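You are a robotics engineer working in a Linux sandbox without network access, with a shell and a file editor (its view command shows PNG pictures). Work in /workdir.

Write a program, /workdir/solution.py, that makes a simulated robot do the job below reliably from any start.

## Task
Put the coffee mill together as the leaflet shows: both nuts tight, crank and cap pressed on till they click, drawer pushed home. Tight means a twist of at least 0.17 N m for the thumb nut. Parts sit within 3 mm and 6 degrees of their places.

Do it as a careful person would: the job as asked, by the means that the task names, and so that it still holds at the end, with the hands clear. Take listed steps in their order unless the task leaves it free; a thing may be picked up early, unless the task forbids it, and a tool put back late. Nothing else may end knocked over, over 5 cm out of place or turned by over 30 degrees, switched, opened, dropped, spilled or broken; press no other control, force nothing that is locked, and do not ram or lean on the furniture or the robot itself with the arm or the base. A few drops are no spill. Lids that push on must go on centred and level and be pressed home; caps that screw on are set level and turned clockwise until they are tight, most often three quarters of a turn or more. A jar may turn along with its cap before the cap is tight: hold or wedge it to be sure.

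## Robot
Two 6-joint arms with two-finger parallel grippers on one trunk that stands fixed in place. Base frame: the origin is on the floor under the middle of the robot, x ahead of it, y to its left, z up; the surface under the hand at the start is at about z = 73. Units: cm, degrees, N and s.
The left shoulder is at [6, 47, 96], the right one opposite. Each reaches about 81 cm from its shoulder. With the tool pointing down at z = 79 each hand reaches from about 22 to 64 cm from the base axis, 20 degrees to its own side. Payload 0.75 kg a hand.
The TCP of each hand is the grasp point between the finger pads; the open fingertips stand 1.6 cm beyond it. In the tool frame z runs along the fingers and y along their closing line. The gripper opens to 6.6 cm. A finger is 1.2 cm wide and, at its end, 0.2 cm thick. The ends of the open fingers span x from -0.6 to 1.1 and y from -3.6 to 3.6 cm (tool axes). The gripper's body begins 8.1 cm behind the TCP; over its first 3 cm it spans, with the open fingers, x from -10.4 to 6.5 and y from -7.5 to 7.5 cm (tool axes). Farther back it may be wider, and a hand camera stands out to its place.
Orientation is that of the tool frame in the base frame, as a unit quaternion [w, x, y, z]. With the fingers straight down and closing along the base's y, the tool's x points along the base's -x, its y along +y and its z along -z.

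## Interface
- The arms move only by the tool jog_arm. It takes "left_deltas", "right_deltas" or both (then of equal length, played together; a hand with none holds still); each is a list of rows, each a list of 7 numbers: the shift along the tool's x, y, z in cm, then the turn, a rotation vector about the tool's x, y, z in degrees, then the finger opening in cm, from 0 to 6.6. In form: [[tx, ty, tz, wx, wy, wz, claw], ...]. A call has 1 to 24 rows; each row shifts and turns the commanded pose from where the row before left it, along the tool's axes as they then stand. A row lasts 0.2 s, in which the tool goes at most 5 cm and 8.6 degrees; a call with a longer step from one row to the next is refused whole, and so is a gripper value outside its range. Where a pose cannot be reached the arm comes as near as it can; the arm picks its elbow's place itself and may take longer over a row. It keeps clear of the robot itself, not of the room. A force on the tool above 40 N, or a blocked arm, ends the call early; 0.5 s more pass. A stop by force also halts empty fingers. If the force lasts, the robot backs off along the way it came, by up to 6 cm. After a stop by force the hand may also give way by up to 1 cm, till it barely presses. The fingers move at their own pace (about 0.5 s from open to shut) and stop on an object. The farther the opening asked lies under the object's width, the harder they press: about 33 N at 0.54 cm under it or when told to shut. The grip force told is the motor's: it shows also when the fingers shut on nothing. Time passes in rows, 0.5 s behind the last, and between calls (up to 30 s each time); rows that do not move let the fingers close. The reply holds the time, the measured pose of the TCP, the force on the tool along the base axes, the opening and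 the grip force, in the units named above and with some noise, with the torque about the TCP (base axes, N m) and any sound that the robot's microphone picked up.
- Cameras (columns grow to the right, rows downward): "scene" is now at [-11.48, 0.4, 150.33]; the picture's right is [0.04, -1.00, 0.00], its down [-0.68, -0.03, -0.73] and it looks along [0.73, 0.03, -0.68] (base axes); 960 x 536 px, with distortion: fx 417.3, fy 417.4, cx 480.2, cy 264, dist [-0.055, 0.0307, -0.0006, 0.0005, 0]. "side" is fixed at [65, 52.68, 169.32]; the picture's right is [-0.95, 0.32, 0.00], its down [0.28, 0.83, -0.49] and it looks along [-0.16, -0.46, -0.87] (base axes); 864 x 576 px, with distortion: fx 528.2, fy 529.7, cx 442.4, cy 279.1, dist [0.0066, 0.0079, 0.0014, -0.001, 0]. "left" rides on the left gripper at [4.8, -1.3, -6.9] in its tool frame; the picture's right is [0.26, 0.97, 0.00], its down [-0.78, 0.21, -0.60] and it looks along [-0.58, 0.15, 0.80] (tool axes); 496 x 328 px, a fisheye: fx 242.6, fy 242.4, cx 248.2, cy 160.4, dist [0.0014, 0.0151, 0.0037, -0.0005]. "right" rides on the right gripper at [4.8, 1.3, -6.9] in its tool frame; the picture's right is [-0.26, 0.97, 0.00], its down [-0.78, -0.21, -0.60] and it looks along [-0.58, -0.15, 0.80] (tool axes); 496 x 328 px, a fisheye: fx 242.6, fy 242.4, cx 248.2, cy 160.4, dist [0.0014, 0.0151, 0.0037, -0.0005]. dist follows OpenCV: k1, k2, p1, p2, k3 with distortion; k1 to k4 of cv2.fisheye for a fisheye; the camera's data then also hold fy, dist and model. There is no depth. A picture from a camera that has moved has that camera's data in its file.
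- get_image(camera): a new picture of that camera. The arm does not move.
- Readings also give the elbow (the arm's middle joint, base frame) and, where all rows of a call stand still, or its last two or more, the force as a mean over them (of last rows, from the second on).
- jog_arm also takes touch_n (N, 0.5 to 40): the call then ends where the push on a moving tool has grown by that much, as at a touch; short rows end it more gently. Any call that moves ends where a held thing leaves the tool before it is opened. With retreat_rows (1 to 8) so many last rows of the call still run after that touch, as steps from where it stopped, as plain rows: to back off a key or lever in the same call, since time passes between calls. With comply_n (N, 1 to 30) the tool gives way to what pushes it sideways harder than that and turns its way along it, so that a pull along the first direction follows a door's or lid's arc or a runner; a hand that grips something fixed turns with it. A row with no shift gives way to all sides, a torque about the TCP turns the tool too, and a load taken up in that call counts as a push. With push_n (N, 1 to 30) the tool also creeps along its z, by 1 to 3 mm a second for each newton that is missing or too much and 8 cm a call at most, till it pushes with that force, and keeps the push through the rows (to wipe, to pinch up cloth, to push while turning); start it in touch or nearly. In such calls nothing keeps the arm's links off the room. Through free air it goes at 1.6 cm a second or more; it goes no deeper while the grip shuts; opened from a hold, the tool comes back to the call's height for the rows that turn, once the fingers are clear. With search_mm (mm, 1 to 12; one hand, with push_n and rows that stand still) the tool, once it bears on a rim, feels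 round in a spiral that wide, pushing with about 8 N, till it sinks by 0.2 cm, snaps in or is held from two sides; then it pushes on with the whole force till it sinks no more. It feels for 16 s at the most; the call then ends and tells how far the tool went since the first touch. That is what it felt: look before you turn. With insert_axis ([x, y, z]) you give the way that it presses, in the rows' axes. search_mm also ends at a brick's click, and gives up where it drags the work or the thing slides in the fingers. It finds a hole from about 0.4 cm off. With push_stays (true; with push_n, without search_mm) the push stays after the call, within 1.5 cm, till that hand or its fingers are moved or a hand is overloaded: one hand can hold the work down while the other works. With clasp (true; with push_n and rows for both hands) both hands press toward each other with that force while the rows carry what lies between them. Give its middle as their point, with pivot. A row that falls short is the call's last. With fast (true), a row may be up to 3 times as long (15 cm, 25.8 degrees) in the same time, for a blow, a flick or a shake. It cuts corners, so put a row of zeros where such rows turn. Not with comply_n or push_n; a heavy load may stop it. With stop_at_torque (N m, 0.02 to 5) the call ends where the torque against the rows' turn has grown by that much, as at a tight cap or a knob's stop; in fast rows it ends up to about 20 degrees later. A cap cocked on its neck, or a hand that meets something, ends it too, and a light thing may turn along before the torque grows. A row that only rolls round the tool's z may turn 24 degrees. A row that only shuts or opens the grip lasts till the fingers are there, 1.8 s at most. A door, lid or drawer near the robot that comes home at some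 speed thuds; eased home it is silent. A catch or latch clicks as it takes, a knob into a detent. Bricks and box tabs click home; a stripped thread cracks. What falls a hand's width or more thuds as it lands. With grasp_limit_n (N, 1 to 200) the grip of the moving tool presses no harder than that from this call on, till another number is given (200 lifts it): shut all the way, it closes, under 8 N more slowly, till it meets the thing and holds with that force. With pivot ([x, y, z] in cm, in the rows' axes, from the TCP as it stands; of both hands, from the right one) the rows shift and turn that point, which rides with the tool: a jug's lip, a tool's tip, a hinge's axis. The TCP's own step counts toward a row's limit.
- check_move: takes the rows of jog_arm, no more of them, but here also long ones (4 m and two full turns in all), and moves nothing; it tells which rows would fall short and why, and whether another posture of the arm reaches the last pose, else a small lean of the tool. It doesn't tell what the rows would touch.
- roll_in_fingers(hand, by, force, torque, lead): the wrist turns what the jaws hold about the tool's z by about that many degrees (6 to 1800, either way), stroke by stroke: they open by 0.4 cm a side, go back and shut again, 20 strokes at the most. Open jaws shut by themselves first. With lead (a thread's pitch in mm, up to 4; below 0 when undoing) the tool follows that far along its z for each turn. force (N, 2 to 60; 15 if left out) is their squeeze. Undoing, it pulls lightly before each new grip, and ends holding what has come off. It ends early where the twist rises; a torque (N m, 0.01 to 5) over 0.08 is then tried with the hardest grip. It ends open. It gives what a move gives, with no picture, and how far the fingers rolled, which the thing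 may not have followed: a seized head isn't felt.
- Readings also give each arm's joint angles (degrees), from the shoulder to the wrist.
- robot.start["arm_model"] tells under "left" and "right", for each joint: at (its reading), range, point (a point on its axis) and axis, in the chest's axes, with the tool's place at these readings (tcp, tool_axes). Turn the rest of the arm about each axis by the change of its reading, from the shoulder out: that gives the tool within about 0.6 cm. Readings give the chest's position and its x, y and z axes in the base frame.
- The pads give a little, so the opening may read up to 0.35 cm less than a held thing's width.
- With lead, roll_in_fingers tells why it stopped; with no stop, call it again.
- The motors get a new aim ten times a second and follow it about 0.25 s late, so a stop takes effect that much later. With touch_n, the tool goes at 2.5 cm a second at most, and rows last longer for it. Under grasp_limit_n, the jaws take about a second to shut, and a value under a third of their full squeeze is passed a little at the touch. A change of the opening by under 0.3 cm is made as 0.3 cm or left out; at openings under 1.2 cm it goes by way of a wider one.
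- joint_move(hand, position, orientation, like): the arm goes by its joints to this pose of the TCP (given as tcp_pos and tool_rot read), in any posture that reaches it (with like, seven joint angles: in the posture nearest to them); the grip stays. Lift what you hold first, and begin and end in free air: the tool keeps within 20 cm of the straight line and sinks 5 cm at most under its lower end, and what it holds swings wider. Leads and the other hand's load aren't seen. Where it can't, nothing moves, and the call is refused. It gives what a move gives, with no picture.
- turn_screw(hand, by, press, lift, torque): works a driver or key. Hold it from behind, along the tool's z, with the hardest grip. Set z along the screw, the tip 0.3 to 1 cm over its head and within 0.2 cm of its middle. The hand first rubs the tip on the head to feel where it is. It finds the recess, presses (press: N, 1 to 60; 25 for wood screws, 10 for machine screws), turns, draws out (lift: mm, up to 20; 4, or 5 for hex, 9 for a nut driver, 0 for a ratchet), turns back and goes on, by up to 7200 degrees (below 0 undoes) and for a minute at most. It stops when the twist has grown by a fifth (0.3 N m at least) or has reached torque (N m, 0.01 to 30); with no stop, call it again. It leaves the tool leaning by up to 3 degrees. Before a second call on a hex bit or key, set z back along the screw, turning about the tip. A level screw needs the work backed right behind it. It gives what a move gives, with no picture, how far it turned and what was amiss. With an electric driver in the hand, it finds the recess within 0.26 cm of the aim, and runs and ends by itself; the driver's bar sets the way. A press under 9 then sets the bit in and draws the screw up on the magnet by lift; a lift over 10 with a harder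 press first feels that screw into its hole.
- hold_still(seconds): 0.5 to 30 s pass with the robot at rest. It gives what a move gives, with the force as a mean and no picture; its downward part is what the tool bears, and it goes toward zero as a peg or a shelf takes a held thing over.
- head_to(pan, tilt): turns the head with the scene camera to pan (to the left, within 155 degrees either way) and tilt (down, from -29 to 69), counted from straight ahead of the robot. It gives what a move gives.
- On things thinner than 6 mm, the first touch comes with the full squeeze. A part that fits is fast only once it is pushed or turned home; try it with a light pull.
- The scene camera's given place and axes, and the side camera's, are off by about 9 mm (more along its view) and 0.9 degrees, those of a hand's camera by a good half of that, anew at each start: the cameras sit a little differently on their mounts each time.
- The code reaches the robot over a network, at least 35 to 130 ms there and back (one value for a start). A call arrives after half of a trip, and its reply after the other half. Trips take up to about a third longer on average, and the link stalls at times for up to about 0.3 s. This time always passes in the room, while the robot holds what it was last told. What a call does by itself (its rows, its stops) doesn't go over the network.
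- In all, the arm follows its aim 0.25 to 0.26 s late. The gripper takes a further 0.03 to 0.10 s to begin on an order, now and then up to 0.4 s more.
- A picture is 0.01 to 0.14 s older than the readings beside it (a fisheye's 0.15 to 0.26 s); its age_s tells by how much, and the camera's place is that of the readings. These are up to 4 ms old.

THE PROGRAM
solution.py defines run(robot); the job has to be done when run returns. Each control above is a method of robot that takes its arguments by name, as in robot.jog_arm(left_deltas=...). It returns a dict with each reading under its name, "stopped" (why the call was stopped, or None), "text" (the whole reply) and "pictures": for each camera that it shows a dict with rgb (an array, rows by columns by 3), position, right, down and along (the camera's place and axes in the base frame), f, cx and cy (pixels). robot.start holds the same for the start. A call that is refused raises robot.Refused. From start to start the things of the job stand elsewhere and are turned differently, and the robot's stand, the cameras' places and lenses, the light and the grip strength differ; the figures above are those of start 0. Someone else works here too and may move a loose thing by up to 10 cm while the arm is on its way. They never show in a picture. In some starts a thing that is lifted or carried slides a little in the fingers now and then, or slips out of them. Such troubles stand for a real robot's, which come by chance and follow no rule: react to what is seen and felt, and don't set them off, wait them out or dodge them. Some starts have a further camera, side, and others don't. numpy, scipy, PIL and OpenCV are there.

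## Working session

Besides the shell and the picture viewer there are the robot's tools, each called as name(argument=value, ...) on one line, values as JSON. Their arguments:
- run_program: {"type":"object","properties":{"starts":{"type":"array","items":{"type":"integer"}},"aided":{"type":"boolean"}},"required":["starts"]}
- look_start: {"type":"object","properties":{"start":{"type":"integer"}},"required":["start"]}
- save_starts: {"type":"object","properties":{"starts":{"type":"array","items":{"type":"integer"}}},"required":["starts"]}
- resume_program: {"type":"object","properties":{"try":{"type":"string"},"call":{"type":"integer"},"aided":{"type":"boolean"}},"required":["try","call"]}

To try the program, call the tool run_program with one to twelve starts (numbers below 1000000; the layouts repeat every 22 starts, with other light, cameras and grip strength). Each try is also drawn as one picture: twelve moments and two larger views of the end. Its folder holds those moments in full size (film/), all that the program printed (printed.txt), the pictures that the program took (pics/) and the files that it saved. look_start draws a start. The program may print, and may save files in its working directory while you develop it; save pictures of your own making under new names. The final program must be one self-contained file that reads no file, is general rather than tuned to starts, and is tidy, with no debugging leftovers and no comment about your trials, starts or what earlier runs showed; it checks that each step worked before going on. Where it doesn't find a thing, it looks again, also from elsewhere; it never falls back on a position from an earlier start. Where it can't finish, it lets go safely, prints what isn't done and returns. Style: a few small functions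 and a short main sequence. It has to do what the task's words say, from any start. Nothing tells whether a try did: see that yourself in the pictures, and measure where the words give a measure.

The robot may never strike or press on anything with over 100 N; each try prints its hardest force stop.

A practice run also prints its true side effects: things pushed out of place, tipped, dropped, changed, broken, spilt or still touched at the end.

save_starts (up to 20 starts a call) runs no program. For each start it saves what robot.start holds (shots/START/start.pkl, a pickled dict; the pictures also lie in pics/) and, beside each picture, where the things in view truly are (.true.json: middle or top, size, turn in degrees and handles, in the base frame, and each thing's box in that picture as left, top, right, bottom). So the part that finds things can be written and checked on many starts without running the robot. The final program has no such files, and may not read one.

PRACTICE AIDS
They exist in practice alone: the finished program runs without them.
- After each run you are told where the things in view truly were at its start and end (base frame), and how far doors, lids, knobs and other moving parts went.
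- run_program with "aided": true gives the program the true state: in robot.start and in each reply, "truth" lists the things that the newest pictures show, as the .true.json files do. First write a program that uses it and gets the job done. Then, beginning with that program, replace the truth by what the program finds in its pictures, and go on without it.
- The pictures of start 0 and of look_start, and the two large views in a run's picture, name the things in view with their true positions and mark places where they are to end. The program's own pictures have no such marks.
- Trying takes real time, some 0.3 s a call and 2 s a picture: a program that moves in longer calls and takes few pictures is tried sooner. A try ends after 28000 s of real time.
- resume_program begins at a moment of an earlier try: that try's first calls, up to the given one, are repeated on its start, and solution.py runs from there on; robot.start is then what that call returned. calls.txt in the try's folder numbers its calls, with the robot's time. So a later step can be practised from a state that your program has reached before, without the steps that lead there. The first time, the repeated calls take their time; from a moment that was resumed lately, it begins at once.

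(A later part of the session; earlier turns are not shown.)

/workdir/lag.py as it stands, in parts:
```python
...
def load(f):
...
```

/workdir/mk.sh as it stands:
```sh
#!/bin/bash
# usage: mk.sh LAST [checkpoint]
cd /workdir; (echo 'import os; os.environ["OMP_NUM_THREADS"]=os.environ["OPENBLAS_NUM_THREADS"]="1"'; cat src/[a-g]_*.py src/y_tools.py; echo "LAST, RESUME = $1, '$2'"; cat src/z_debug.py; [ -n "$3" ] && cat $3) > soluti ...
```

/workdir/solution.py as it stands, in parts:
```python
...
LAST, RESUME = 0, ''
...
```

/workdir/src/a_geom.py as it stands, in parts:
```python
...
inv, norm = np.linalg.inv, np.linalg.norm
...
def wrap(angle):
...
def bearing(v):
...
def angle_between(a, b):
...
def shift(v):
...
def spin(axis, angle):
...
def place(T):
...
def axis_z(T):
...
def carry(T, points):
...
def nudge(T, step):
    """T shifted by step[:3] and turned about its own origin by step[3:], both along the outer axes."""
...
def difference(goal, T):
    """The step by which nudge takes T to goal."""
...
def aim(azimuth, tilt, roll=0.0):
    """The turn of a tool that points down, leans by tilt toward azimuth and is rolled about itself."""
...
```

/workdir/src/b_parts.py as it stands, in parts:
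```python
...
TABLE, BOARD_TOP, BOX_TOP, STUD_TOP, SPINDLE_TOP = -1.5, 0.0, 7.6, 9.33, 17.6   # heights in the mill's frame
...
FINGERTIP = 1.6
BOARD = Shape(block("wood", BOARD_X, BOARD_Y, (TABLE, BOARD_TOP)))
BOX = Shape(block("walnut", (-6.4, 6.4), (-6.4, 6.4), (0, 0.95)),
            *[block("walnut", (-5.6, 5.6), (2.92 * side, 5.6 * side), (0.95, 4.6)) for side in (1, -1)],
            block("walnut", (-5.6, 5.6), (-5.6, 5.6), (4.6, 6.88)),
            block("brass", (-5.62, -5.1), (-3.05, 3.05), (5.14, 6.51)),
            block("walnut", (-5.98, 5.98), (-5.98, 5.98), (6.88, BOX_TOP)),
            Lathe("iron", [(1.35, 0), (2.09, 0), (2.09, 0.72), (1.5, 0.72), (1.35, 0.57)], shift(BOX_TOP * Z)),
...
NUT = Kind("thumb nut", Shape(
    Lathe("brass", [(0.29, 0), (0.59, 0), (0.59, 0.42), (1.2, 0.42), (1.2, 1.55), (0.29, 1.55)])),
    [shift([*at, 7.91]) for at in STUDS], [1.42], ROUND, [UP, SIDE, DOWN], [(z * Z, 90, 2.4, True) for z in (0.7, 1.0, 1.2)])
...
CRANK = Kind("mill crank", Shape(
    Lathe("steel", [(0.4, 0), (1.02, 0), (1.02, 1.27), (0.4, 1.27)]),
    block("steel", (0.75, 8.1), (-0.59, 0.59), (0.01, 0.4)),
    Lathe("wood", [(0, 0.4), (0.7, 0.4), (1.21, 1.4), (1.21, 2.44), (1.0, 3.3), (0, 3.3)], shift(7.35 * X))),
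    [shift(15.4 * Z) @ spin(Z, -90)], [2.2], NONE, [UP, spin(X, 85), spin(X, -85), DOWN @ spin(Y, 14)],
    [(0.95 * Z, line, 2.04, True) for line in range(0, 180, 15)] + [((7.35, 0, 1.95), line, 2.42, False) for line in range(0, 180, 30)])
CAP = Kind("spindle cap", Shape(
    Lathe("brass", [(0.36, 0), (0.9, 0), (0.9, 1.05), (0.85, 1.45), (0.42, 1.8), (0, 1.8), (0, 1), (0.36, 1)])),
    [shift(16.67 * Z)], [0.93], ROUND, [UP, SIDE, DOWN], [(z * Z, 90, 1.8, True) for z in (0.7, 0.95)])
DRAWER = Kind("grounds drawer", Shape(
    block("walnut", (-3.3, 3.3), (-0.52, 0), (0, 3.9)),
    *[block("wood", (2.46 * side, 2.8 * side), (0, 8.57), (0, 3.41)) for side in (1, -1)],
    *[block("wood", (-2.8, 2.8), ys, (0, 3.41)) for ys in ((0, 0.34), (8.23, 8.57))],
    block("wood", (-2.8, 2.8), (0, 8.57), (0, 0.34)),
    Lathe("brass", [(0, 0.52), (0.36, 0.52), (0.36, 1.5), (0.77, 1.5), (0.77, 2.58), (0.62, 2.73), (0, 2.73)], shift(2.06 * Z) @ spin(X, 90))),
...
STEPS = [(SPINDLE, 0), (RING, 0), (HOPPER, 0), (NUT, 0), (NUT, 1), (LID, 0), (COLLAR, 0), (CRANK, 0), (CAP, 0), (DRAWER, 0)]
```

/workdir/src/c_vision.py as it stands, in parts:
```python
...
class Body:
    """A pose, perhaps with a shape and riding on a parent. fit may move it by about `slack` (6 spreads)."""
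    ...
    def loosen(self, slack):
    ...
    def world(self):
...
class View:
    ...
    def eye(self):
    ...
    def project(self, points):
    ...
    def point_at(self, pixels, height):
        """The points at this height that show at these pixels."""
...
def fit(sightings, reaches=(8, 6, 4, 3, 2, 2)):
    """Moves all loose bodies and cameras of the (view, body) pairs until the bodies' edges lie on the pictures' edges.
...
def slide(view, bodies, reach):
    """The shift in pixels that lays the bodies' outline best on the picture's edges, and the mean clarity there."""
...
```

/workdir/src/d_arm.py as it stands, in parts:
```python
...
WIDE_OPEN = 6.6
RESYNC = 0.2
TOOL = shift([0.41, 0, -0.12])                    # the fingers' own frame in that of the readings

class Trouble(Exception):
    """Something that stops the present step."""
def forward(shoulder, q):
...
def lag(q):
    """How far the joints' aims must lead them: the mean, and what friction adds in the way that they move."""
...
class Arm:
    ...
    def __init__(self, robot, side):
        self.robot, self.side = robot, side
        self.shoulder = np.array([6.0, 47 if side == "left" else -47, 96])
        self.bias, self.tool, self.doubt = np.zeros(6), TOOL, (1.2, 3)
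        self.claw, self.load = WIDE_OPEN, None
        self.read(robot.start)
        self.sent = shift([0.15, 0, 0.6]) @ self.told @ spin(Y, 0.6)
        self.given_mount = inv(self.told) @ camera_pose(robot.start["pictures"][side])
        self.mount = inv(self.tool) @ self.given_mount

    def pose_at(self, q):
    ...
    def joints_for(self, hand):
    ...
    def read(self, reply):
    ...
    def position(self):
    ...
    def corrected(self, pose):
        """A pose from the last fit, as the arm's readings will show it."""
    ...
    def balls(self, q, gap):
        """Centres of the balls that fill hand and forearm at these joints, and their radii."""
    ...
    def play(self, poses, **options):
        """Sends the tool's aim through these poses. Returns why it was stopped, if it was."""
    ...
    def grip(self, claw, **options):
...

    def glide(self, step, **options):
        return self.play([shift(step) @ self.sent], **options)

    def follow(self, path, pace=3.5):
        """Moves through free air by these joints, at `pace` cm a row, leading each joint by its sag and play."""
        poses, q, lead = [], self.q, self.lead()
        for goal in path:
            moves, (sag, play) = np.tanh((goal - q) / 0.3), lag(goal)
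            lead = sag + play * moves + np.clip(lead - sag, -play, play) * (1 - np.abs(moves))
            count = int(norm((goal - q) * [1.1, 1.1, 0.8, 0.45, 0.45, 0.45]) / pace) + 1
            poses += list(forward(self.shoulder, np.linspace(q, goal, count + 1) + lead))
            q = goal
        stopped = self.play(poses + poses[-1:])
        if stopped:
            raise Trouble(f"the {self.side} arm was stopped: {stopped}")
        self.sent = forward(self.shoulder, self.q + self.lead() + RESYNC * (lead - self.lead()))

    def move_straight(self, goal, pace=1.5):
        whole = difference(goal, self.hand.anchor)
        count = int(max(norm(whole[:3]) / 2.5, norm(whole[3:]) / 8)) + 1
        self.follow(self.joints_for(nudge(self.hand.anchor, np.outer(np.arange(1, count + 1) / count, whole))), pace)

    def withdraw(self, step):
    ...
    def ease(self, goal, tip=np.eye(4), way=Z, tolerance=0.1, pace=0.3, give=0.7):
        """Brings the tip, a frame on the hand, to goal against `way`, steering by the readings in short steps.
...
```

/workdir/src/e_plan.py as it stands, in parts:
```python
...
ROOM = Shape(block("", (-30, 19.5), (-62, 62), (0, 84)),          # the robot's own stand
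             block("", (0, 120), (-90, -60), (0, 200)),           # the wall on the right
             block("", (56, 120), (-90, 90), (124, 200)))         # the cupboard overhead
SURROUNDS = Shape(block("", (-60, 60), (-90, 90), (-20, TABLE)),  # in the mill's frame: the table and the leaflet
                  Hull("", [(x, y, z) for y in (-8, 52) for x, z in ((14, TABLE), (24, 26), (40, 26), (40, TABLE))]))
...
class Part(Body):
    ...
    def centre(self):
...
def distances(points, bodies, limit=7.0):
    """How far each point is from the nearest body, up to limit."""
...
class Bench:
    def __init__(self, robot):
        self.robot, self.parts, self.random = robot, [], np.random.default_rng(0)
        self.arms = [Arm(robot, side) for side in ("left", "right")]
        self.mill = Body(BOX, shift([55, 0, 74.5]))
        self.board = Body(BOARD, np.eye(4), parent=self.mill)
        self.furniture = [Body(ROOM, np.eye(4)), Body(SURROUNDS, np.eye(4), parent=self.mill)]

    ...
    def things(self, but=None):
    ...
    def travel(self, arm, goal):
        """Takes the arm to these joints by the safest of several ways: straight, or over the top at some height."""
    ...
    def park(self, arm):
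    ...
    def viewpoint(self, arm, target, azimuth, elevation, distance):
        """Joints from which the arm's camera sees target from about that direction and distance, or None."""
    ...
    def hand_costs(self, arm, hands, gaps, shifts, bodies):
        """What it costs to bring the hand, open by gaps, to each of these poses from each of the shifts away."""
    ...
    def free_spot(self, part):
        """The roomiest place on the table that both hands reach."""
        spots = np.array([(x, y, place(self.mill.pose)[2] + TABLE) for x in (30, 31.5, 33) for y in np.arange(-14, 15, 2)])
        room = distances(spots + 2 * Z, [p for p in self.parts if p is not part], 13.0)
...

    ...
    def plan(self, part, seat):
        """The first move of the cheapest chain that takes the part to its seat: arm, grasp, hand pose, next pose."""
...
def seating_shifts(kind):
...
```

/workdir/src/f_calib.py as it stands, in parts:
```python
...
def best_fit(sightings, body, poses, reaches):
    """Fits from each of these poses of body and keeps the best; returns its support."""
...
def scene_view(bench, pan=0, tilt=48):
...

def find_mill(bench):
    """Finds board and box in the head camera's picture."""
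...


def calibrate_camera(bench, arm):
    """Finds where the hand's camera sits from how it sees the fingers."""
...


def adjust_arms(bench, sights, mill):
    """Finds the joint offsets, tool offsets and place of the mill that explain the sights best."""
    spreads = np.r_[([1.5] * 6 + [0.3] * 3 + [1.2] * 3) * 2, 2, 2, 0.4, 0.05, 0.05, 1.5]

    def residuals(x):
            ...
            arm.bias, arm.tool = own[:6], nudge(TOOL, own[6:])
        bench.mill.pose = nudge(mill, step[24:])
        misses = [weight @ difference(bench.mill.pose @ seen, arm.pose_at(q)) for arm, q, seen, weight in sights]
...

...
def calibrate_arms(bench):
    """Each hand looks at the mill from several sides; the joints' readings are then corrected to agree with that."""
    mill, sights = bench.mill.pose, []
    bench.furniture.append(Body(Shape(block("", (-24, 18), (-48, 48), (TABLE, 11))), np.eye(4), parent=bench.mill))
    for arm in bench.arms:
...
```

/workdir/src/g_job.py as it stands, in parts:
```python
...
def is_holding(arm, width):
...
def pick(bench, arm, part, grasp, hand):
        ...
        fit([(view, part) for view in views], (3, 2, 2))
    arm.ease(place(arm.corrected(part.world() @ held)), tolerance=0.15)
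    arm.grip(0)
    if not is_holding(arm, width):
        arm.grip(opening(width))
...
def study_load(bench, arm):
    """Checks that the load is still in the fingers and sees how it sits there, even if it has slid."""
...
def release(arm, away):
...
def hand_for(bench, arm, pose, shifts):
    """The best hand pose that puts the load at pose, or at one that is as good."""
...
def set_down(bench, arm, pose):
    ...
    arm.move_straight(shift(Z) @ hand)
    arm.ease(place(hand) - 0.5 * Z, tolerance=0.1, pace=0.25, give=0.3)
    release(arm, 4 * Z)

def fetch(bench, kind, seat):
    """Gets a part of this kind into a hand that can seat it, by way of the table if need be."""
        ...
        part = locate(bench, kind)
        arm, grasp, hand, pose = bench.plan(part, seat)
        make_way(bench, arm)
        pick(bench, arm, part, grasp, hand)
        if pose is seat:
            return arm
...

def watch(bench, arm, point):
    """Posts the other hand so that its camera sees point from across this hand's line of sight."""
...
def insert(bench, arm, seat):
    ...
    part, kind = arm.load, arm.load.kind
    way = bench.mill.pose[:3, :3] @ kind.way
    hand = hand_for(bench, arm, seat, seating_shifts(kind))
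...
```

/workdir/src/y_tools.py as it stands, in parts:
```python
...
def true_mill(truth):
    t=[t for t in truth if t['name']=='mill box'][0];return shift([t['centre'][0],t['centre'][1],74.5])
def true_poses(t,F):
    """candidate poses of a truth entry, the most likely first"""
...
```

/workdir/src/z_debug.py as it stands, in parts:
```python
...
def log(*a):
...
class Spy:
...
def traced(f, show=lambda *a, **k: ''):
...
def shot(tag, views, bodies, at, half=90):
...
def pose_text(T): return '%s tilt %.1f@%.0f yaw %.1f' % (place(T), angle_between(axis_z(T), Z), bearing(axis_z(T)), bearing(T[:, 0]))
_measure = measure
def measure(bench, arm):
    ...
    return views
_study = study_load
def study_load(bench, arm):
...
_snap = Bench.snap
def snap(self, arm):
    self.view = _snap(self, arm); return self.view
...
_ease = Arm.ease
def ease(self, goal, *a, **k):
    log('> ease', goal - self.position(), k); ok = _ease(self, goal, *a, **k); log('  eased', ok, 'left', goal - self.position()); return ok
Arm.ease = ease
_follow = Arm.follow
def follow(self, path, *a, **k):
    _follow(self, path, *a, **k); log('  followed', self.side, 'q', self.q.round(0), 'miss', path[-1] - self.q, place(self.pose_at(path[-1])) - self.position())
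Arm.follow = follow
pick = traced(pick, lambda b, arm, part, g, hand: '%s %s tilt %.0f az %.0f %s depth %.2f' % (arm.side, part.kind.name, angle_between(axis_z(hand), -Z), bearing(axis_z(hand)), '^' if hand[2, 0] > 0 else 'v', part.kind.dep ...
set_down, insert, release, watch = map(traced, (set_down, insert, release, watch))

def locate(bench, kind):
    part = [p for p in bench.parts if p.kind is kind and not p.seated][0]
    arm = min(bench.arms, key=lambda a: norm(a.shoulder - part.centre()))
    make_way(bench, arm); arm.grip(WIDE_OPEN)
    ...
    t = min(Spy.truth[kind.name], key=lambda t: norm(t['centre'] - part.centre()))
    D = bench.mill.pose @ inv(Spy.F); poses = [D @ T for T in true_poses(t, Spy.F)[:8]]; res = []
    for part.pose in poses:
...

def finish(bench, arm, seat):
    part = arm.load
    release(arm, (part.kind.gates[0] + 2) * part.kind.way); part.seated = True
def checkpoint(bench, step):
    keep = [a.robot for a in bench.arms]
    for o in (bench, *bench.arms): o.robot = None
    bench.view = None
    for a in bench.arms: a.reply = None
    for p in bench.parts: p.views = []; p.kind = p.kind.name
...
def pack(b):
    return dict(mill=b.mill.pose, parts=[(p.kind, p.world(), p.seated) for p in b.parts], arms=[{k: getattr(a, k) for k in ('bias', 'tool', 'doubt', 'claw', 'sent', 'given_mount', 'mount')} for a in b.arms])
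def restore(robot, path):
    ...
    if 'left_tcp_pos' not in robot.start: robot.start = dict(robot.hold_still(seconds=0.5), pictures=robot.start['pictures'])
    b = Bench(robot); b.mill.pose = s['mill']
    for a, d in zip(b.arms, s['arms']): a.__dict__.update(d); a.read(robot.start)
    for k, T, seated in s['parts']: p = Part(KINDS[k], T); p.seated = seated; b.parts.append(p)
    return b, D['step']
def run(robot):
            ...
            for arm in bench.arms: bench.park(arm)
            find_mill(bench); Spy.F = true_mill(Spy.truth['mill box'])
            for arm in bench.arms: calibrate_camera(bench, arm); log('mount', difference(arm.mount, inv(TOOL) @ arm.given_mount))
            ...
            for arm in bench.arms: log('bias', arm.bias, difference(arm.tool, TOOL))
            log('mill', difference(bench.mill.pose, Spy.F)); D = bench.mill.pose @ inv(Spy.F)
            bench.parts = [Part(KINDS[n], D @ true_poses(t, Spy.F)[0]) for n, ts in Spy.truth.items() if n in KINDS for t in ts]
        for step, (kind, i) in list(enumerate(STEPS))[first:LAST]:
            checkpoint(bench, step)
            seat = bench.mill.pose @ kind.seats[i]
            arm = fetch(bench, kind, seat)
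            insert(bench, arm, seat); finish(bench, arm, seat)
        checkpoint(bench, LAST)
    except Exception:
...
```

View /workdir/v/a.png

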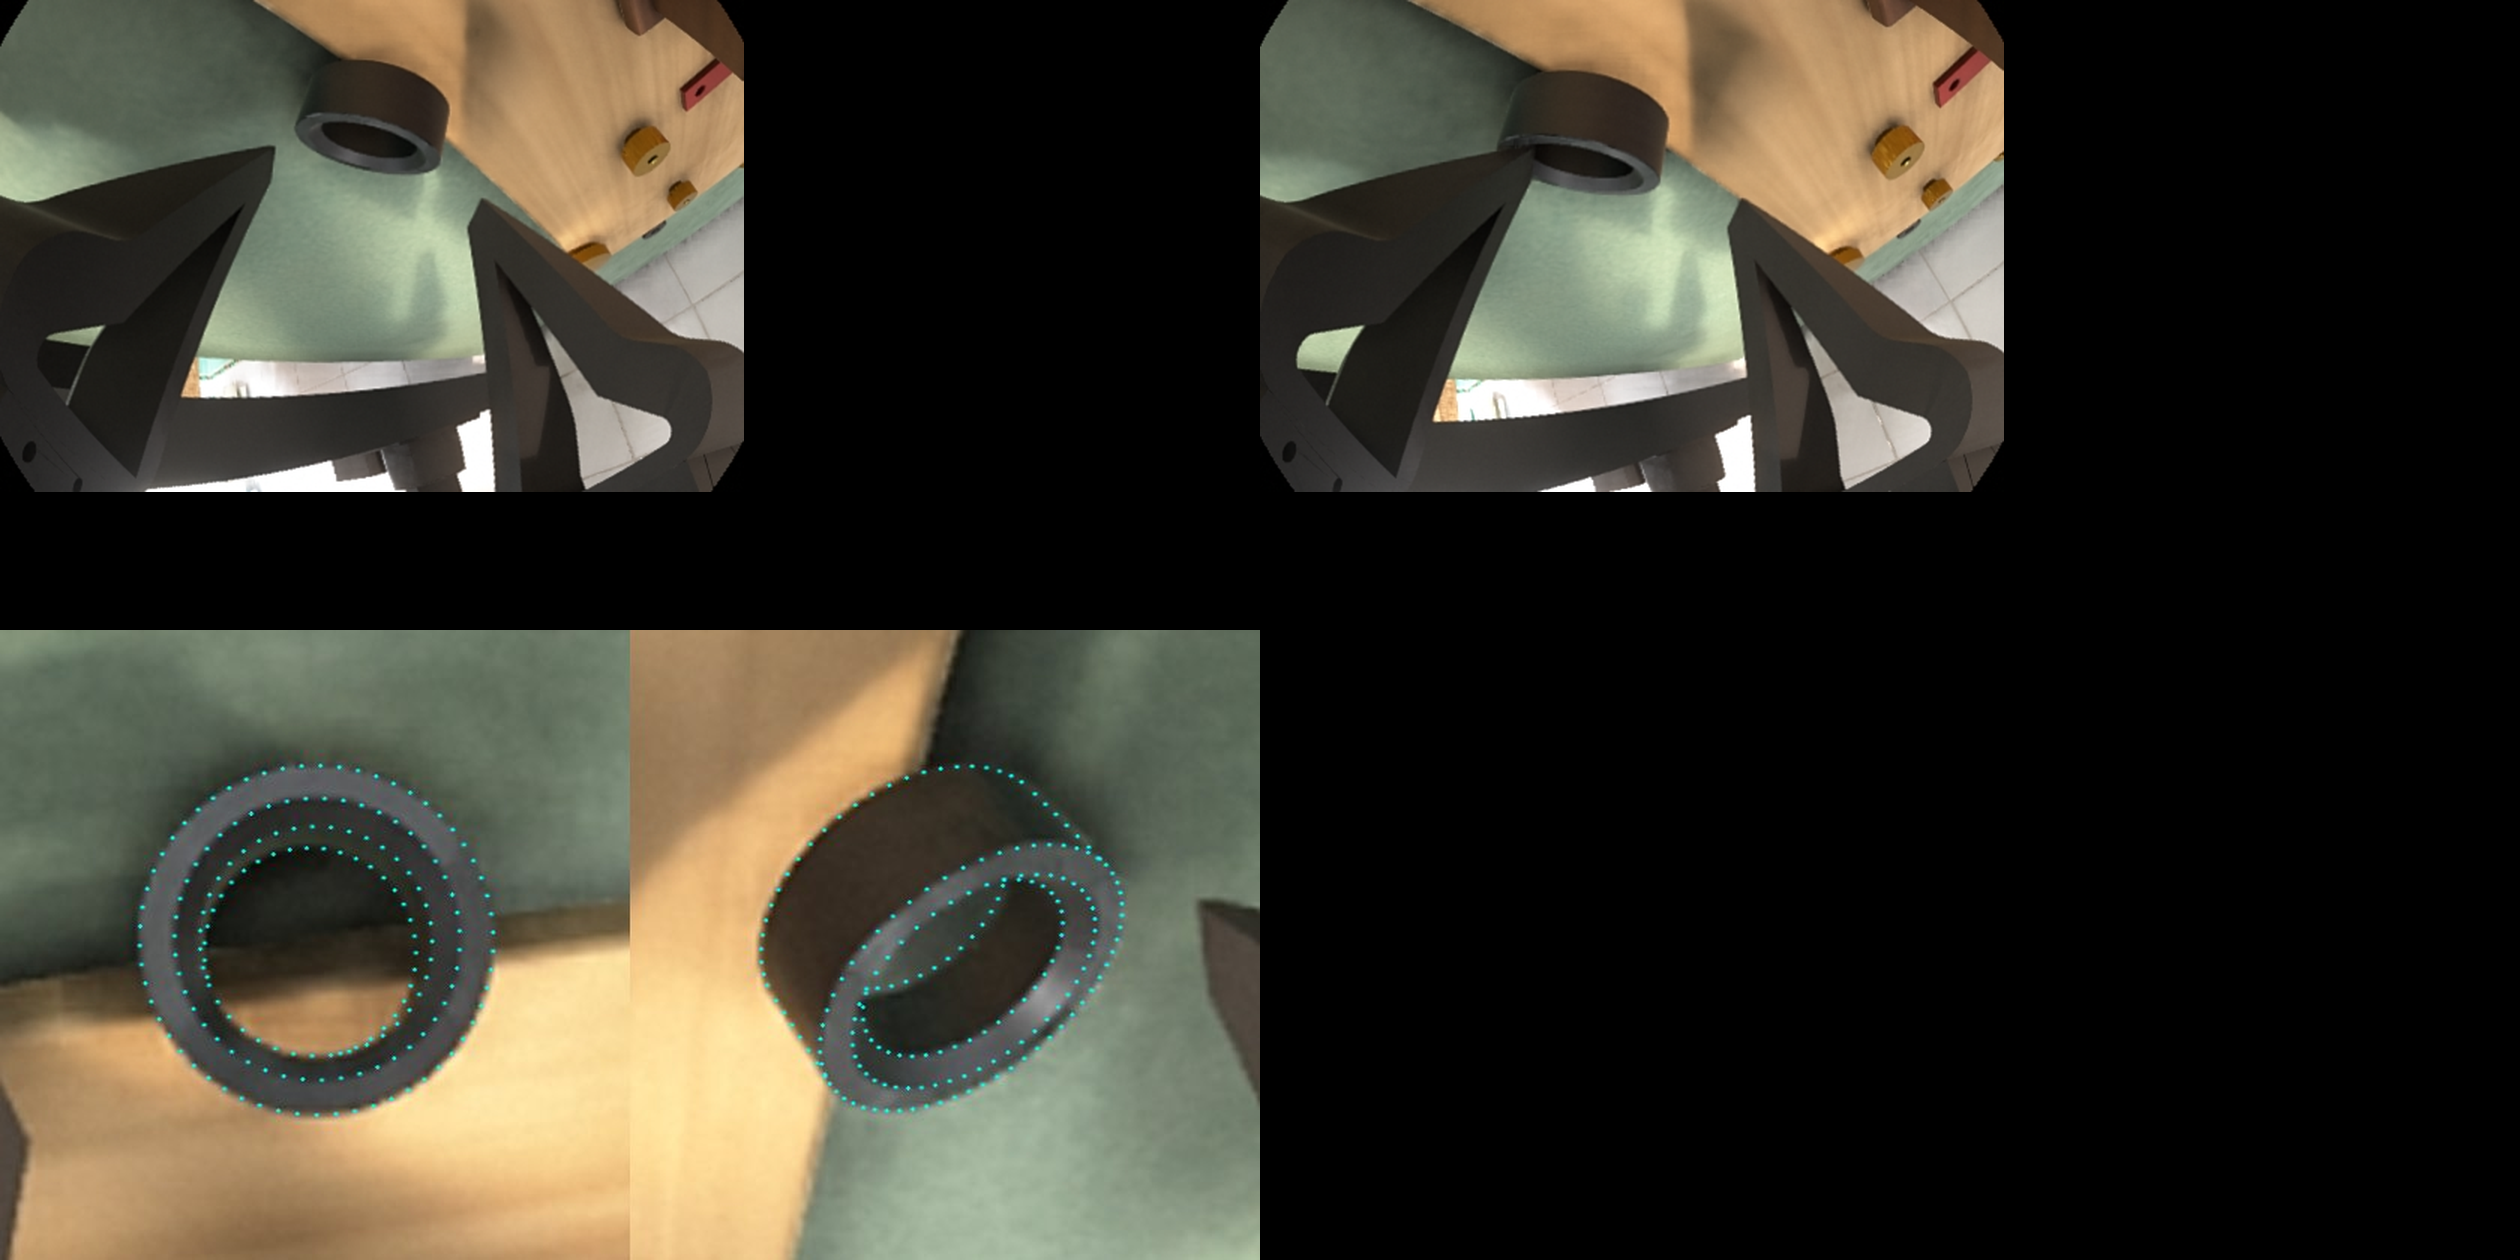

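```bash
cd /workdir; python3 - <<'EOF'
s=open('src/d_arm.py').read()
s=s.replace('self.sent = shift([0.15, 0, 0.6]) @ self.told @ spin(Y, 0.6)','self.sent = forward(self.shoulder, self.q + lag(self.q)[0])')
s=s.replace('RESYNC = 0.2\n','')
a=s.index('    def follow(');b=s.index('    def move_straight')
s=s[:a]+'''    def follow(self, path, pace=3.5, **options):
        """Moves by these joints, at `pace` cm a row, leading each joint by its sag and play. Only options may stop it."""
        poses, q, lead = [], self.q, self.lead()
        for goal in path:
            moves, (sag, play) = np.tanh((goal - q) / 0.3), lag(goal)
            before, lead = lead, sag + play * moves + np.clip(lead - sag, -play, play) * (1 - np.abs(moves))
            count = int(norm((goal - q) * [1.1, 1.1, 0.8, 0.45, 0.45, 0.45]) / pace) + 1
            steps = np.linspace(q, goal, count + 1)[int(np.abs(lead - before).max() < 0.2):]
            poses += list(forward(self.shoulder, steps + lead))
            q = goal
        stopped = self.play(poses + poses[-1:], **options)
        if stopped and not options:
            raise Trouble(f"the {self.side} arm was stopped: {stopped}")
        if not options:
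            self.sent = forward(self.shoulder, self.q + 0.8 * self.lead() + 0.2 * lead)
        return stopped

'''+s[b:]
s=s.replace('''    def glide(self, step, **options):
        return self.play([shift(step) @ self.sent], **options)
''','''    def push(self, direction, force, rows=5, **options):
        """Presses along direction, from where the hand is."""
        return self.play([self.sent] * rows, push_n=force, insert_axis=(direction @ self.sent[:3, :3]).tolist(), **options)
''')
open('src/d_arm.py','w').write(s)

s=open('src/e_plan.py').read()
s=s.replace('''        self.mill = Body(BOX, shift([55, 0, 74.5]))
        self.board = Body(BOARD, np.eye(4), parent=self.mill)
        self.furniture = [Body(ROOM, np.eye(4)), Body(SURROUNDS, np.eye(4), parent=self.mill)]''','''        self.board = Body(BOARD, shift([55, 0, 74.5]))
        self.mill = Body(BOX, np.eye(4), parent=self.board)
        self.furniture = [Body(ROOM, np.eye(4)), Body(SURROUNDS, np.eye(4), parent=self.board)]''')
s=s.replace("in the mill's frame: the table","in the board's frame: the table")
s=s.replace("place(self.mill.pose)[2] + TABLE","place(self.board.pose)[2] + TABLE")
s=s.replace('''    def snap(self, arm):''','''    def seated(self):
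        return [part for part in self.parts if part.seated]

    def snap(self, arm):''')
open('src/e_plan.py','w').write(s)

s=open('src/f_calib.py').read()
a=s.index('def find_mill');b=s.index('def calibrate_camera')
s=s[:a]+'''def find_board(bench):
    """Finds the board, with the box on it, in the head camera's picture."""
    for pan, tilt in ((0, 48), (12, 40), (-12, 55)):
        view, board, guesses = scene_view(bench, pan, tilt), bench.board, []
        height = place(board.pose)[2]
        for x, y in itertools.product((48, 56, 64), range(-24, 25, 8)):
            board.pose = shift([x, y, height])
            pixels, score = slide(view, [bench.mill, board], 22)
            guesses.append((score, shift(view.point_at(view.project(place(board.pose)) + pixels, height))))
        guesses.sort(key=lambda guess: -guess[0])
        view.camera.loosen(None)
        board.loosen((30, 30, 1, 0.5, 0.5, 4))
        support = best_fit([(view, bench.mill), (view, board)], board, [pose for _, pose in guesses[:4]], (8, 6, 4, 3))
        board.pose = shift([*view.point_at(view.project(place(board.pose)), height)]) @ spin(Z, bearing(board.pose[:, 0]))
        board.loosen(None)
        if support > 0.35:
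            return
    raise Trouble("the mill's box was not found")


'''+s[b:]
s=s.replace('bench.mill.pose','bench.board.pose').replace('parent=bench.mill','parent=bench.board')
s=s.replace('def adjust_arms(bench, sights, mill)','def adjust_arms(bench, sights, board)').replace('nudge(mill, step','nudge(board, step').replace('    mill, sights = ','    board, sights = ').replace('adjust_arms(bench, sights, mill)','adjust_arms(bench, sights, board)').replace('place of the mill that','place of the board that')
open('src/f_calib.py','w').write(s)

s=open('src/g_job.py').read()
s=s.replace('''    arm.ease(place(arm.corrected(part.world() @ held)), tolerance=0.15)
    arm.grip(0)
    if not is_holding(arm, width):''','''    if arm.ease(arm.corrected(part.world() @ held), tolerance=0.15):
        arm.grip(0, grasp_limit_n=200)
    if not is_holding(arm, width):''')
s=s.replace("arm.ease(place(hand) - 0.5 * Z, tolerance","arm.ease(shift(-0.5 * Z) @ hand, tolerance")
s=s.replace('''def fetch(bench, kind, seat):''','''def fetch(bench, kind, seat):''').replace('''        arm, grasp, hand, pose = bench.plan(part, seat)
''','''        goal = bench.mill.world() @ seat
        arm, grasp, hand, pose = bench.plan(part, goal)
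''').replace('if pose is seat:','if pose is goal:')
s=s[:s.index('def watch(')]+'''# ---------------------------------------------------------------- putting a part in its place


def watch(bench, arm, point):
    """Posts the other hand so that its camera sees point from across this hand's line of sight."""
    other = bench.other(arm)
    sight = bearing(point - carry(arm.hand.pose, place(arm.mount)))
    azimuth = min((sight + 75, sight - 75, sight + 105, sight - 105), key=lambda a: abs(wrap(a - bearing(point - other.shoulder))))
    other.grip(WIDE_OPEN)
    q = bench.viewpoint(other, point, azimuth, 15, 15)
    if q is not None:
        bench.travel(other, q)


def track(bench, views, *bodies):
    """Fits the mill, which may have slid, and these bodies to the views."""
    bench.mill.loosen((0.2, 0.2, 0.01, 0.01, 0.01, 1))
    fit(itertools.product(views, [bench.mill, *bench.seated(), *bodies]), (6, 4, 4, 3, 2, 2))
    bench.mill.loosen(None)


def measure(bench, arm, seat):
    """Sees from both hands how the load stands to its seat: the seat by the arm's readings, and the distance left."""
    part = arm.load
    views = [study_load(bench, arm), bench.snap(bench.other(arm))]
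    track(bench, views, part.loosen((0.15, 0.05, 0.15, 1, 2, 1)))
    left = (place(inv(bench.mill.world()) @ part.world()) - place(seat)) @ part.kind.way
    return arm.corrected(bench.mill.world() @ seat), left


def pass_gate(bench, arm, seat, gate):
    """Lines the load up before a narrow place and takes it through, feeling for the way where it catches."""
    part, way = arm.load, bench.mill.world()[:3, :3] @ arm.load.kind.way
    goal = bench.mill.world() @ seat
    watch(bench, arm, place(goal) + gate * way)
    for attempt in range(4):
        hover = shift((gate + 1.1) * way) @ goal
        if attempt or norm(place(hover) - place(part.world())) > 1.5:
            arm.move_straight(hover @ inv(part.pose))
        goal, left = measure(bench, arm, seat)
        arm.ease(shift((gate + 0.35) * way) @ goal, part.pose, way, 0.07)
        goal, left = measure(bench, arm, seat)
        if not arm.ease(shift((gate - 0.5) * way) @ goal, part.pose, way, 0.06, 0.2):
            goal, left = measure(bench, arm, seat)
            if left > gate - 0.3:
                arm.push(-way, 6, 3, search_mm=4)
        goal, left = measure(bench, arm, seat)
        if left < gate - 0.25:
            return goal
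    raise Trouble(f"the {part.kind.name} would not go on")


def insert(bench, arm, seat):
    """Takes the load through its gates as far as it goes under a light push. Returns its seat and the distance left."""
    part, kind = arm.load, arm.load.kind
    way = bench.mill.world()[:3, :3] @ kind.way
    hand = hand_for(bench, arm, bench.mill.world() @ seat, seating_shifts(kind))
    seat = inv(bench.mill.world()) @ hand @ part.pose
    bench.travel(arm, arm.joints_for(shift((kind.gates[0] + 3) * way) @ hand))
    for gate in kind.gates:
        goal = pass_gate(bench, arm, seat, gate)
    arm.ease(shift(-0.3 * way) @ goal, part.pose, way, give=0.6)
    return seat, measure(bench, arm, seat)[1]


def leave(bench, arm):
    """Lets go of the load as a part of the mill."""
    part = arm.load
    release(arm, 4 * part.kind.way)
    part.pose, part.parent, part.seated = inv(bench.mill.world()) @ part.pose, bench.mill, True


# ---------------------------------------------------------------- screwing a nut down


def swing(bench, arm, nut, seat):
    """The best clockwise run of grasps round the nut, in the frame of its seat, and its merit."""
    angles = np.arange(360, 0, -7.5)
    grasps = shift(1.15 * Z) @ spin(Y, 180 + np.r_[-60:-23:4, 24:61:4]) @ shift((0.5 - FINGERTIP) * Z)
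    grasps = spin(Z, angles) @ grasps[:, None]
    bodies = bench.things(but=nut) + bench.furniture
    costs = bench.hand_costs(arm, bench.mill.world() @ seat @ grasps.reshape(-1, 4, 4), NUT_OPENING, [0 * Z, 0.8 * Z], bodies)
    costs = np.tile(costs.reshape(len(grasps), -1), 2)
    merits = np.array([[count / (1 + np.max(costs[:, first:first + count + 1], axis=1)) ** 2
                        for first in range(len(angles))] for count in range(17)])
    count, first, lean = np.unravel_index(merits.argmax(), merits.shape)
    return np.roll(grasps[lean], -first, 0)[:count + 1], merits.max()


def hold_down(bench, arm, others, sizes):
    """Presses the box onto the board with the shut fingers, keeping clear of these balls."""
    count, draw = 3000, bench.random.uniform
    spots = np.c_[draw(-4.9, 4.9, (count, 2)), np.full(count, BOX_TOP + 0.5)]
    spots = carry(bench.mill.world(), spots)
    turns = aim(bearing(spots - arm.shoulder) + draw(-50, 50, count), draw(15, 60, count), draw(-180, 180, count))
    hands = shift(spots) @ turns @ shift(-FINGERTIP * Z)
    costs = bench.hand_costs(arm, hands, 0, [0 * Z, 4 * Z], bench.things() + bench.furniture)
    costs[distances(spots, bench.seated()) < 1.3] = np.inf
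    for i in np.flatnonzero(costs < np.inf):
        centres, radii = arm.balls(arm.joints_for(hands[i]), 0)
        costs[i] += 3 * np.exp(-((cdist(centres, others) - sizes).min(1) - radii).min() / 2)
    if costs.min() > 5:
        raise Trouble("there is no room to hold the box")
    hand = hands[costs.argmin()]
    arm.grip(0)
    bench.travel(arm, arm.joints_for(shift(4 * Z) @ hand))
    arm.move_straight(shift(0.5 * Z) @ hand)
    arm.ease(shift(-Z) @ hand, give=0.5)
    arm.push(-Z, 20, push_stays=True)


def screw_down(bench, nut, seat):
    """Turns the nut stroke by stroke until it is tight, while the other hand holds the box."""
    arm, (grasps, merit) = max(((arm, swing(bench, arm, nut, seat)) for arm in bench.arms), key=lambda option: option[1][1])
    holder = bench.other(arm)
    hands = bench.mill.world() @ seat @ grasps
    log('swing', arm.side, len(grasps), merit, 'tilt', angle_between(axis_z(hands[0]), -Z), [arm.joints_for(hands[k]) for k in (0, len(hands) // 2, -1)])
    centres, radii = arm.balls(arm.joints_for(hands[::2]), NUT_OPENING)
    bench.park(arm)
    hold_down(bench, holder, centres.reshape(-1, 3), np.tile(radii, len(centres)))
    arm.grip(NUT_OPENING)
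    bench.travel(arm, arm.joints_for(shift(4 * Z) @ hands[0]))
    arm.move_straight(shift(1.5 * Z) @ hands[0])
    for stroke in range(STROKES):
        if stroke % 3 == 0:
            nut.loosen((0.02, 0.02, 0.15, 0.1, 0.1, 0.1))
            view = bench.snap(arm)
            track(bench, [view])
            height = (place(nut.pose) - place(seat))[2]
            hands = arm.corrected(bench.mill.world() @ shift(height * Z) @ seat) @ grasps
            nut_report(bench, arm, nut, seat, view, height)
        arm.ease(hands[0], tolerance=0.15)
        e0 = place(hands[0]) - arm.position()
        arm.grip(0, grasp_limit_n=15)
        stopped = arm.follow(arm.joints_for(hands[1:]), stop_at_torque=0.3)
        log('stroke', stroke, 'err', e0, place(hands[-1]) - arm.position(), 'gap', arm.gap, 'M', arm.reply[arm.side + '_torque'], 'F', arm.force, stopped)
        arm.grip(NUT_OPENING)
        if stopped:
            break
        arm.follow(arm.joints_for(shift(0.3 * Z) @ hands[-1::-2]))
    nut_report(bench, arm, nut, seat, bench.snap(arm), height)
    for hand in (arm, holder):
        hand.withdraw(4 * Z)


NUT_OPENING, STROKES = 3.6, 45
'''
open('src/g_job.py','w').write(s)

s=open('src/z_debug.py').read()
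a=s.index('_measure = measure');b=s.index('_study = ')
s=s[:a]+'''def true_local(name):
    M = true_mill(Spy.truth['mill box'])
    return [carry(inv(M), np.array(t['centre'])).round(1).tolist() + [t['tilt']] for t in Spy.truth.get(name, [])]
_track = track
def track(bench, views, *bodies):
    _track(bench, views, *bodies); bench.views = views
_measure = measure
def measure(bench, arm, seat):
    r = _measure(bench, arm, seat); p = arm.load; M = inv(bench.mill.world())
    log('  measure', p.kind.name, 'off', difference(M @ p.world(), seat), 'sup %.2f box %.2f' % (p.support, bench.mill.support), 'moved', difference(p.pose, p.anchor)[[0, 2, 4]],
        'hand', difference(arm.hand.pose, arm.hand.anchor)[:3], 'mill', difference(bench.mill.pose, np.eye(4))[[0, 1, 5]], 'true', min(true_local(p.kind.name), key=lambda t: norm(t[:3] - place(seat))), 'est', carry(M, p.centre()))
    shot('measure', bench.views, [bench.mill, p] + bench.seated(), place(p.world()))
    return r
def nut_report(bench, arm, nut, seat, view, height):
    t = min(Spy.truth['thumb nut'], key=lambda t: norm(t['centre'] - nut.centre())); b = Spy.truth['mill box'][0]
    log('  nut height %.2f sup %.2f' % (height, nut.support), 'true', t['centre'], t['yaw'], t['tilt'], 'box', b['centre'], b['yaw'], 'mill', difference(bench.mill.pose, np.eye(4))[[0, 1, 5]])
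    shot('nut', [view], [bench.mill] + bench.seated(), nut.centre())
'''+s[b:]
s=s.replace("log('> ease', goal - self.position(), k); ok = _ease(self, goal, *a, **k); log('  eased', ok, 'left', goal - self.position()); return ok",
 "tip = a[0] if a else np.eye(4); c = Spy.count; e = place(goal) - place(self.hand.anchor @ tip); ok = _ease(self, goal, *a, **k); log('  eased', ok, Spy.count - c, e, 'left', difference(goal, self.hand.anchor @ tip)); return ok")
s=s.replace("    _follow(self, path, *a, **k); log(","    r = _follow(self, path, *a, **k); log(").replace("place(self.pose_at(path[-1])) - self.position())","place(self.pose_at(path[-1])) - self.position()); return r")
s=s.replace("set_down, insert, release, watch = map(traced, (set_down, insert, release, watch))","set_down, insert, release, hold_down = map(traced, (set_down, insert, release, hold_down)); pass_gate = traced(pass_gate, lambda b, a, s, g: g)")
s=s.replace("D = bench.mill.pose @ inv(Spy.F)","D = bench.board.pose @ inv(Spy.F)").replace("find_mill(bench)","find_board(bench)").replace("difference(bench.mill.pose, Spy.F)","difference(bench.board.pose, Spy.F)")
a=s.index('def finish(');b=s.index('def checkpoint')
s=s[:a]+'''def finish(bench, arm, seat, left):
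    part = arm.load; way = bench.mill.world()[:3, :3] @ part.kind.way
    if part.kind in (CRANK, CAP, DRAWER):
        for force in (8, 15, 22, 30):
            arm.push(-way, force); text = arm.reply['text']; measure(bench, arm, seat)
            if 'click' in text: break
    leave(bench, arm)
    if part.kind is NUT:
        part.pose = shift(left * Z) @ seat; checkpoint(bench, Spy.step + .5); screw_down(bench, part, seat)
'''+s[b:]
s=s.replace("bench.view = None\n","bench.view = bench.views = None\n")
s=s.replace("mill=b.mill.pose, parts=[(p.kind, p.world(), p.seated)","mill=b.mill.pose, board=b.board.pose, parts=[(p.kind, p.pose, p.seated)")
s=s.replace("b.mill.pose = s['mill']","b.mill.pose = s['mill']; b.board.pose = s['board']").replace("p.seated = seated; b.parts","p.seated = seated; p.parent = b.mill if seated else None; b.parts")
s=s.replace('''        for step, (kind, i) in list(enumerate(STEPS))[first:LAST]:
            checkpoint(bench, step)
            seat = bench.mill.pose @ kind.seats[i]
            arm = fetch(bench, kind, seat)
            insert(bench, arm, seat); finish(bench, arm, seat)
''','''        if first % 1:
            seat = NUT.seats[STEPS[int(first)][1]]; first = int(first) + 1
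            screw_down(bench, min(bench.seated(), key=lambda p: norm(place(p.pose) - place(seat))), seat)
        for Spy.step, (kind, i) in list(enumerate(STEPS))[first:LAST]:
            checkpoint(bench, Spy.step)
            arm = fetch(bench, kind, kind.seats[i])
            finish(bench, arm, *insert(bench, arm, kind.seats[i]))
''')
s=s.replace("    part = [p for p in bench.parts if p.kind is kind and not p.seated][0]\n","    part = min([p for p in bench.parts if p.kind is kind and not p.seated], key=lambda p: -p.centre()[1])\n    t = min(Spy.truth[kind.name], key=lambda t: norm(t['centre'] - part.centre())); part.pose = bench.board.pose @ inv(Spy.F) @ true_poses(t, Spy.F)[0]\n")
open('src/z_debug.py','w').write(s)
s=open('src/y_tools.py').read()
s=s.replace("return shift([t['centre'][0],t['centre'][1],74.5])","return shift([t['centre'][0],t['centre'][1],74.5])@spin(Z,t['yaw']+90)")
open('src/y_tools.py','w').write(s)
EOF
./mk.sh 10 ""; cat t_plan.py
```

```text
1390 solution.py
from dev import *
for n in map(int,sys.argv[1:]):
    B=Bench(Fake(n));tr=truth_of(n);F=B.mill.pose=true_mill(tr)
    B.parts=[Part(KINDS[t['name']],true_poses(t,F)[0]) for t in tr if t['name'] in KINDS]
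    out=[];t0=time.time()
    for kind,i in STEPS:
        ps=[p for p in B.parts if p.kind is kind and not p.seated]
        if not ps:out.append(kind.name+' missing');continue
        p=ps[0];seat=F@kind.seats[i];s=kind.name.split()[1][:4]+':'
        for k in range(5):
            try:arm,g,hand,to=B.plan(p,seat)
            except Trouble as e:s+='FAIL';break
            ok=np.zeros(len(kind.grasps),bool);ok[g]=1
            c1=B.grasp_costs(arm,p,p.pose,np.outer([0,1.2,3.5],Z),ok)[0][g];c2=B.grasp_costs(arm,p,to,seating_shifts(kind) if to is seat else np.outer([0,3.5],Z),ok)[0][g]
            s+='%s%.0f%s(%.1f,%.1f)'%(arm.side[0].upper(),angle_between(axis_z(hand),-Z),'^' if hand[2,0]>0 else 'v',c1,c2);p.pose=to
            if to is seat:break
        p.pose=seat;p.seated=True;out.append(s)
    print(n,'%.0fs'%(time.time()-t0),' '.join(out),flush=True)
```

run_program(starts=[6,2], aided=true)

```text
start 6: the program ran to its end; ended at 1587 s after 744 calls; force stops 0; side effects: mill nut0 is still touched; picture: runs/022_start6/film.png
truly, at the start (base frame, cm): burr spindle middle [61.7, 28.5, 79.5], turned 180.0 degrees; burr ring middle [42.0, 5.0, 75.3], turned 9.0 degrees; bean hopper middle [57.9, -13.9, 77.2], turned -6.0 degrees; hopper lid middle [64.5, -34.2, 75.4], turned -72.0 degrees; setting collar middle [40.4, -4.0, 74.4], turned -97.0 degrees; grounds drawer middle [53.1, 19.9, 76.4], turned 106.0 degrees; thumb nut middle [49.5, -26.2, 75.3], turned -137.0 degrees; thumb nut middle [65.3, -23.2, 75.3], turned 35.0 degrees; mill crank middle [53.7, 30.0, 76.1], turned 0.0 degrees; spindle cap middle [47.7, -15.9, 75.4], turned -110.0 degrees; mill box middle [55.5, 0.5, 79.1], turned -90.0 degrees; coffee mill board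 middle [54.5, 0.5, 73.7], turned -90.0 degrees
truly, at the end (base frame, cm): burr spindle middle [55.7, 0.6, 87.1], turned -133.0 degrees; burr ring middle [55.7, 0.6, 83.6], turned -73.0 degrees; bean hopper middle [55.7, 0.7, 84.8], turned -45.0 degrees; hopper lid middle [64.6, -34.2, 75.4], turned -72.0 degrees; setting collar middle [39.3, -3.9, 73.6], turned -91.0 degrees; grounds drawer middle [53.1, 20.0, 76.4], turned 106.0 degrees; thumb nut middle [49.6, -26.1, 78.7], turned -136.0 degrees; thumb nut middle [51.2, 5.1, 83.3], turned 30.0 degrees; mill crank middle [53.8, 30.0, 76.1], turned 0.0 degrees; spindle cap middle [47.7, -15.9, 75.4], turned -110.0 degrees; mill box middle [55.6, 0.7, 79.1], turned -90.0 degrees; coffee mill board middle [54.5, 0.5, 73.7], turned -90.0 degrees
ne 1036, in hand_for
    raise Trouble(f"the {part.kind.name} sits badly in the fingers")
<run_path>.Trouble: the thumb nut sits badly in the fingers

start 2: the program ran to its end; ended at 230 s after 142 calls; force stops 0; side effects: none; picture: runs/022_start2/film.png
truly, at the start (base frame, cm): burr spindle middle [66.4, 23.8, 79.5], turned 142.0 degrees; burr ring middle [52.8, 24.7, 75.3], turned 73.0 degrees; bean hopper middle [54.5, -14.5, 77.2], turned 0.0 degrees; hopper lid middle [67.0, -23.7, 75.4], turned 80.0 degrees; setting collar middle [42.4, -12.7, 75.1], turned -35.0 degrees; grounds drawer middle [39.8, 4.0, 76.1], turned -26.0 degrees; thumb nut middle [53.2, -27.4, 75.3], turned -16.0 degrees; thumb nut middle [62.3, -29.7, 75.3], turned -167.0 degrees; mill crank middle [55.3, 38.6, 74.6], turned -14.0 degrees; spindle cap middle [49.6, -9.0, 75.4], turned -130.0 degrees; mill box middle [55.5, 0.5, 79.1], turned -90.0 degrees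; coffee mill board middle [54.5, 0.5, 73.7], turned -90.0 degrees
truly, at the end (base frame, cm): burr spindle middle [55.5, 0.4, 87.1], turned 122.0 degrees; burr ring middle [52.8, 24.7, 75.3], turned 73.0 degrees; bean hopper middle [54.5, -14.5, 77.2], turned 0.0 degrees; hopper lid middle [67.0, -23.7, 75.4], turned 80.0 degrees; setting collar middle [42.4, -12.7, 75.1], turned -35.0 degrees; grounds drawer middle [39.8, 4.0, 76.1], turned -26.0 degrees; thumb nut middle [53.2, -27.4, 75.3], turned -16.0 degrees; thumb nut middle [62.3, -29.7, 75.3], turned -167.0 degrees; mill crank middle [55.3, 38.6, 74.6], turned -14.0 degrees; spindle cap middle [49.6, -9.0, 75.4], turned -130.0 degrees; mill box middle [55.5, 0.5, 79.1], turned -90.0 degrees; coffee mill board middle [54.5, 0.5, 73.7], turned -90.0 degrees; coffee mill leaflet middle [81.7, 18.9, 86.3], turned -87.0 degrees
"solution.py", line 989, in pick
    raise Trouble(f"the {part.kind.name} is not where it was")
<run_path>.Trouble: the burr ring is not where it was
```

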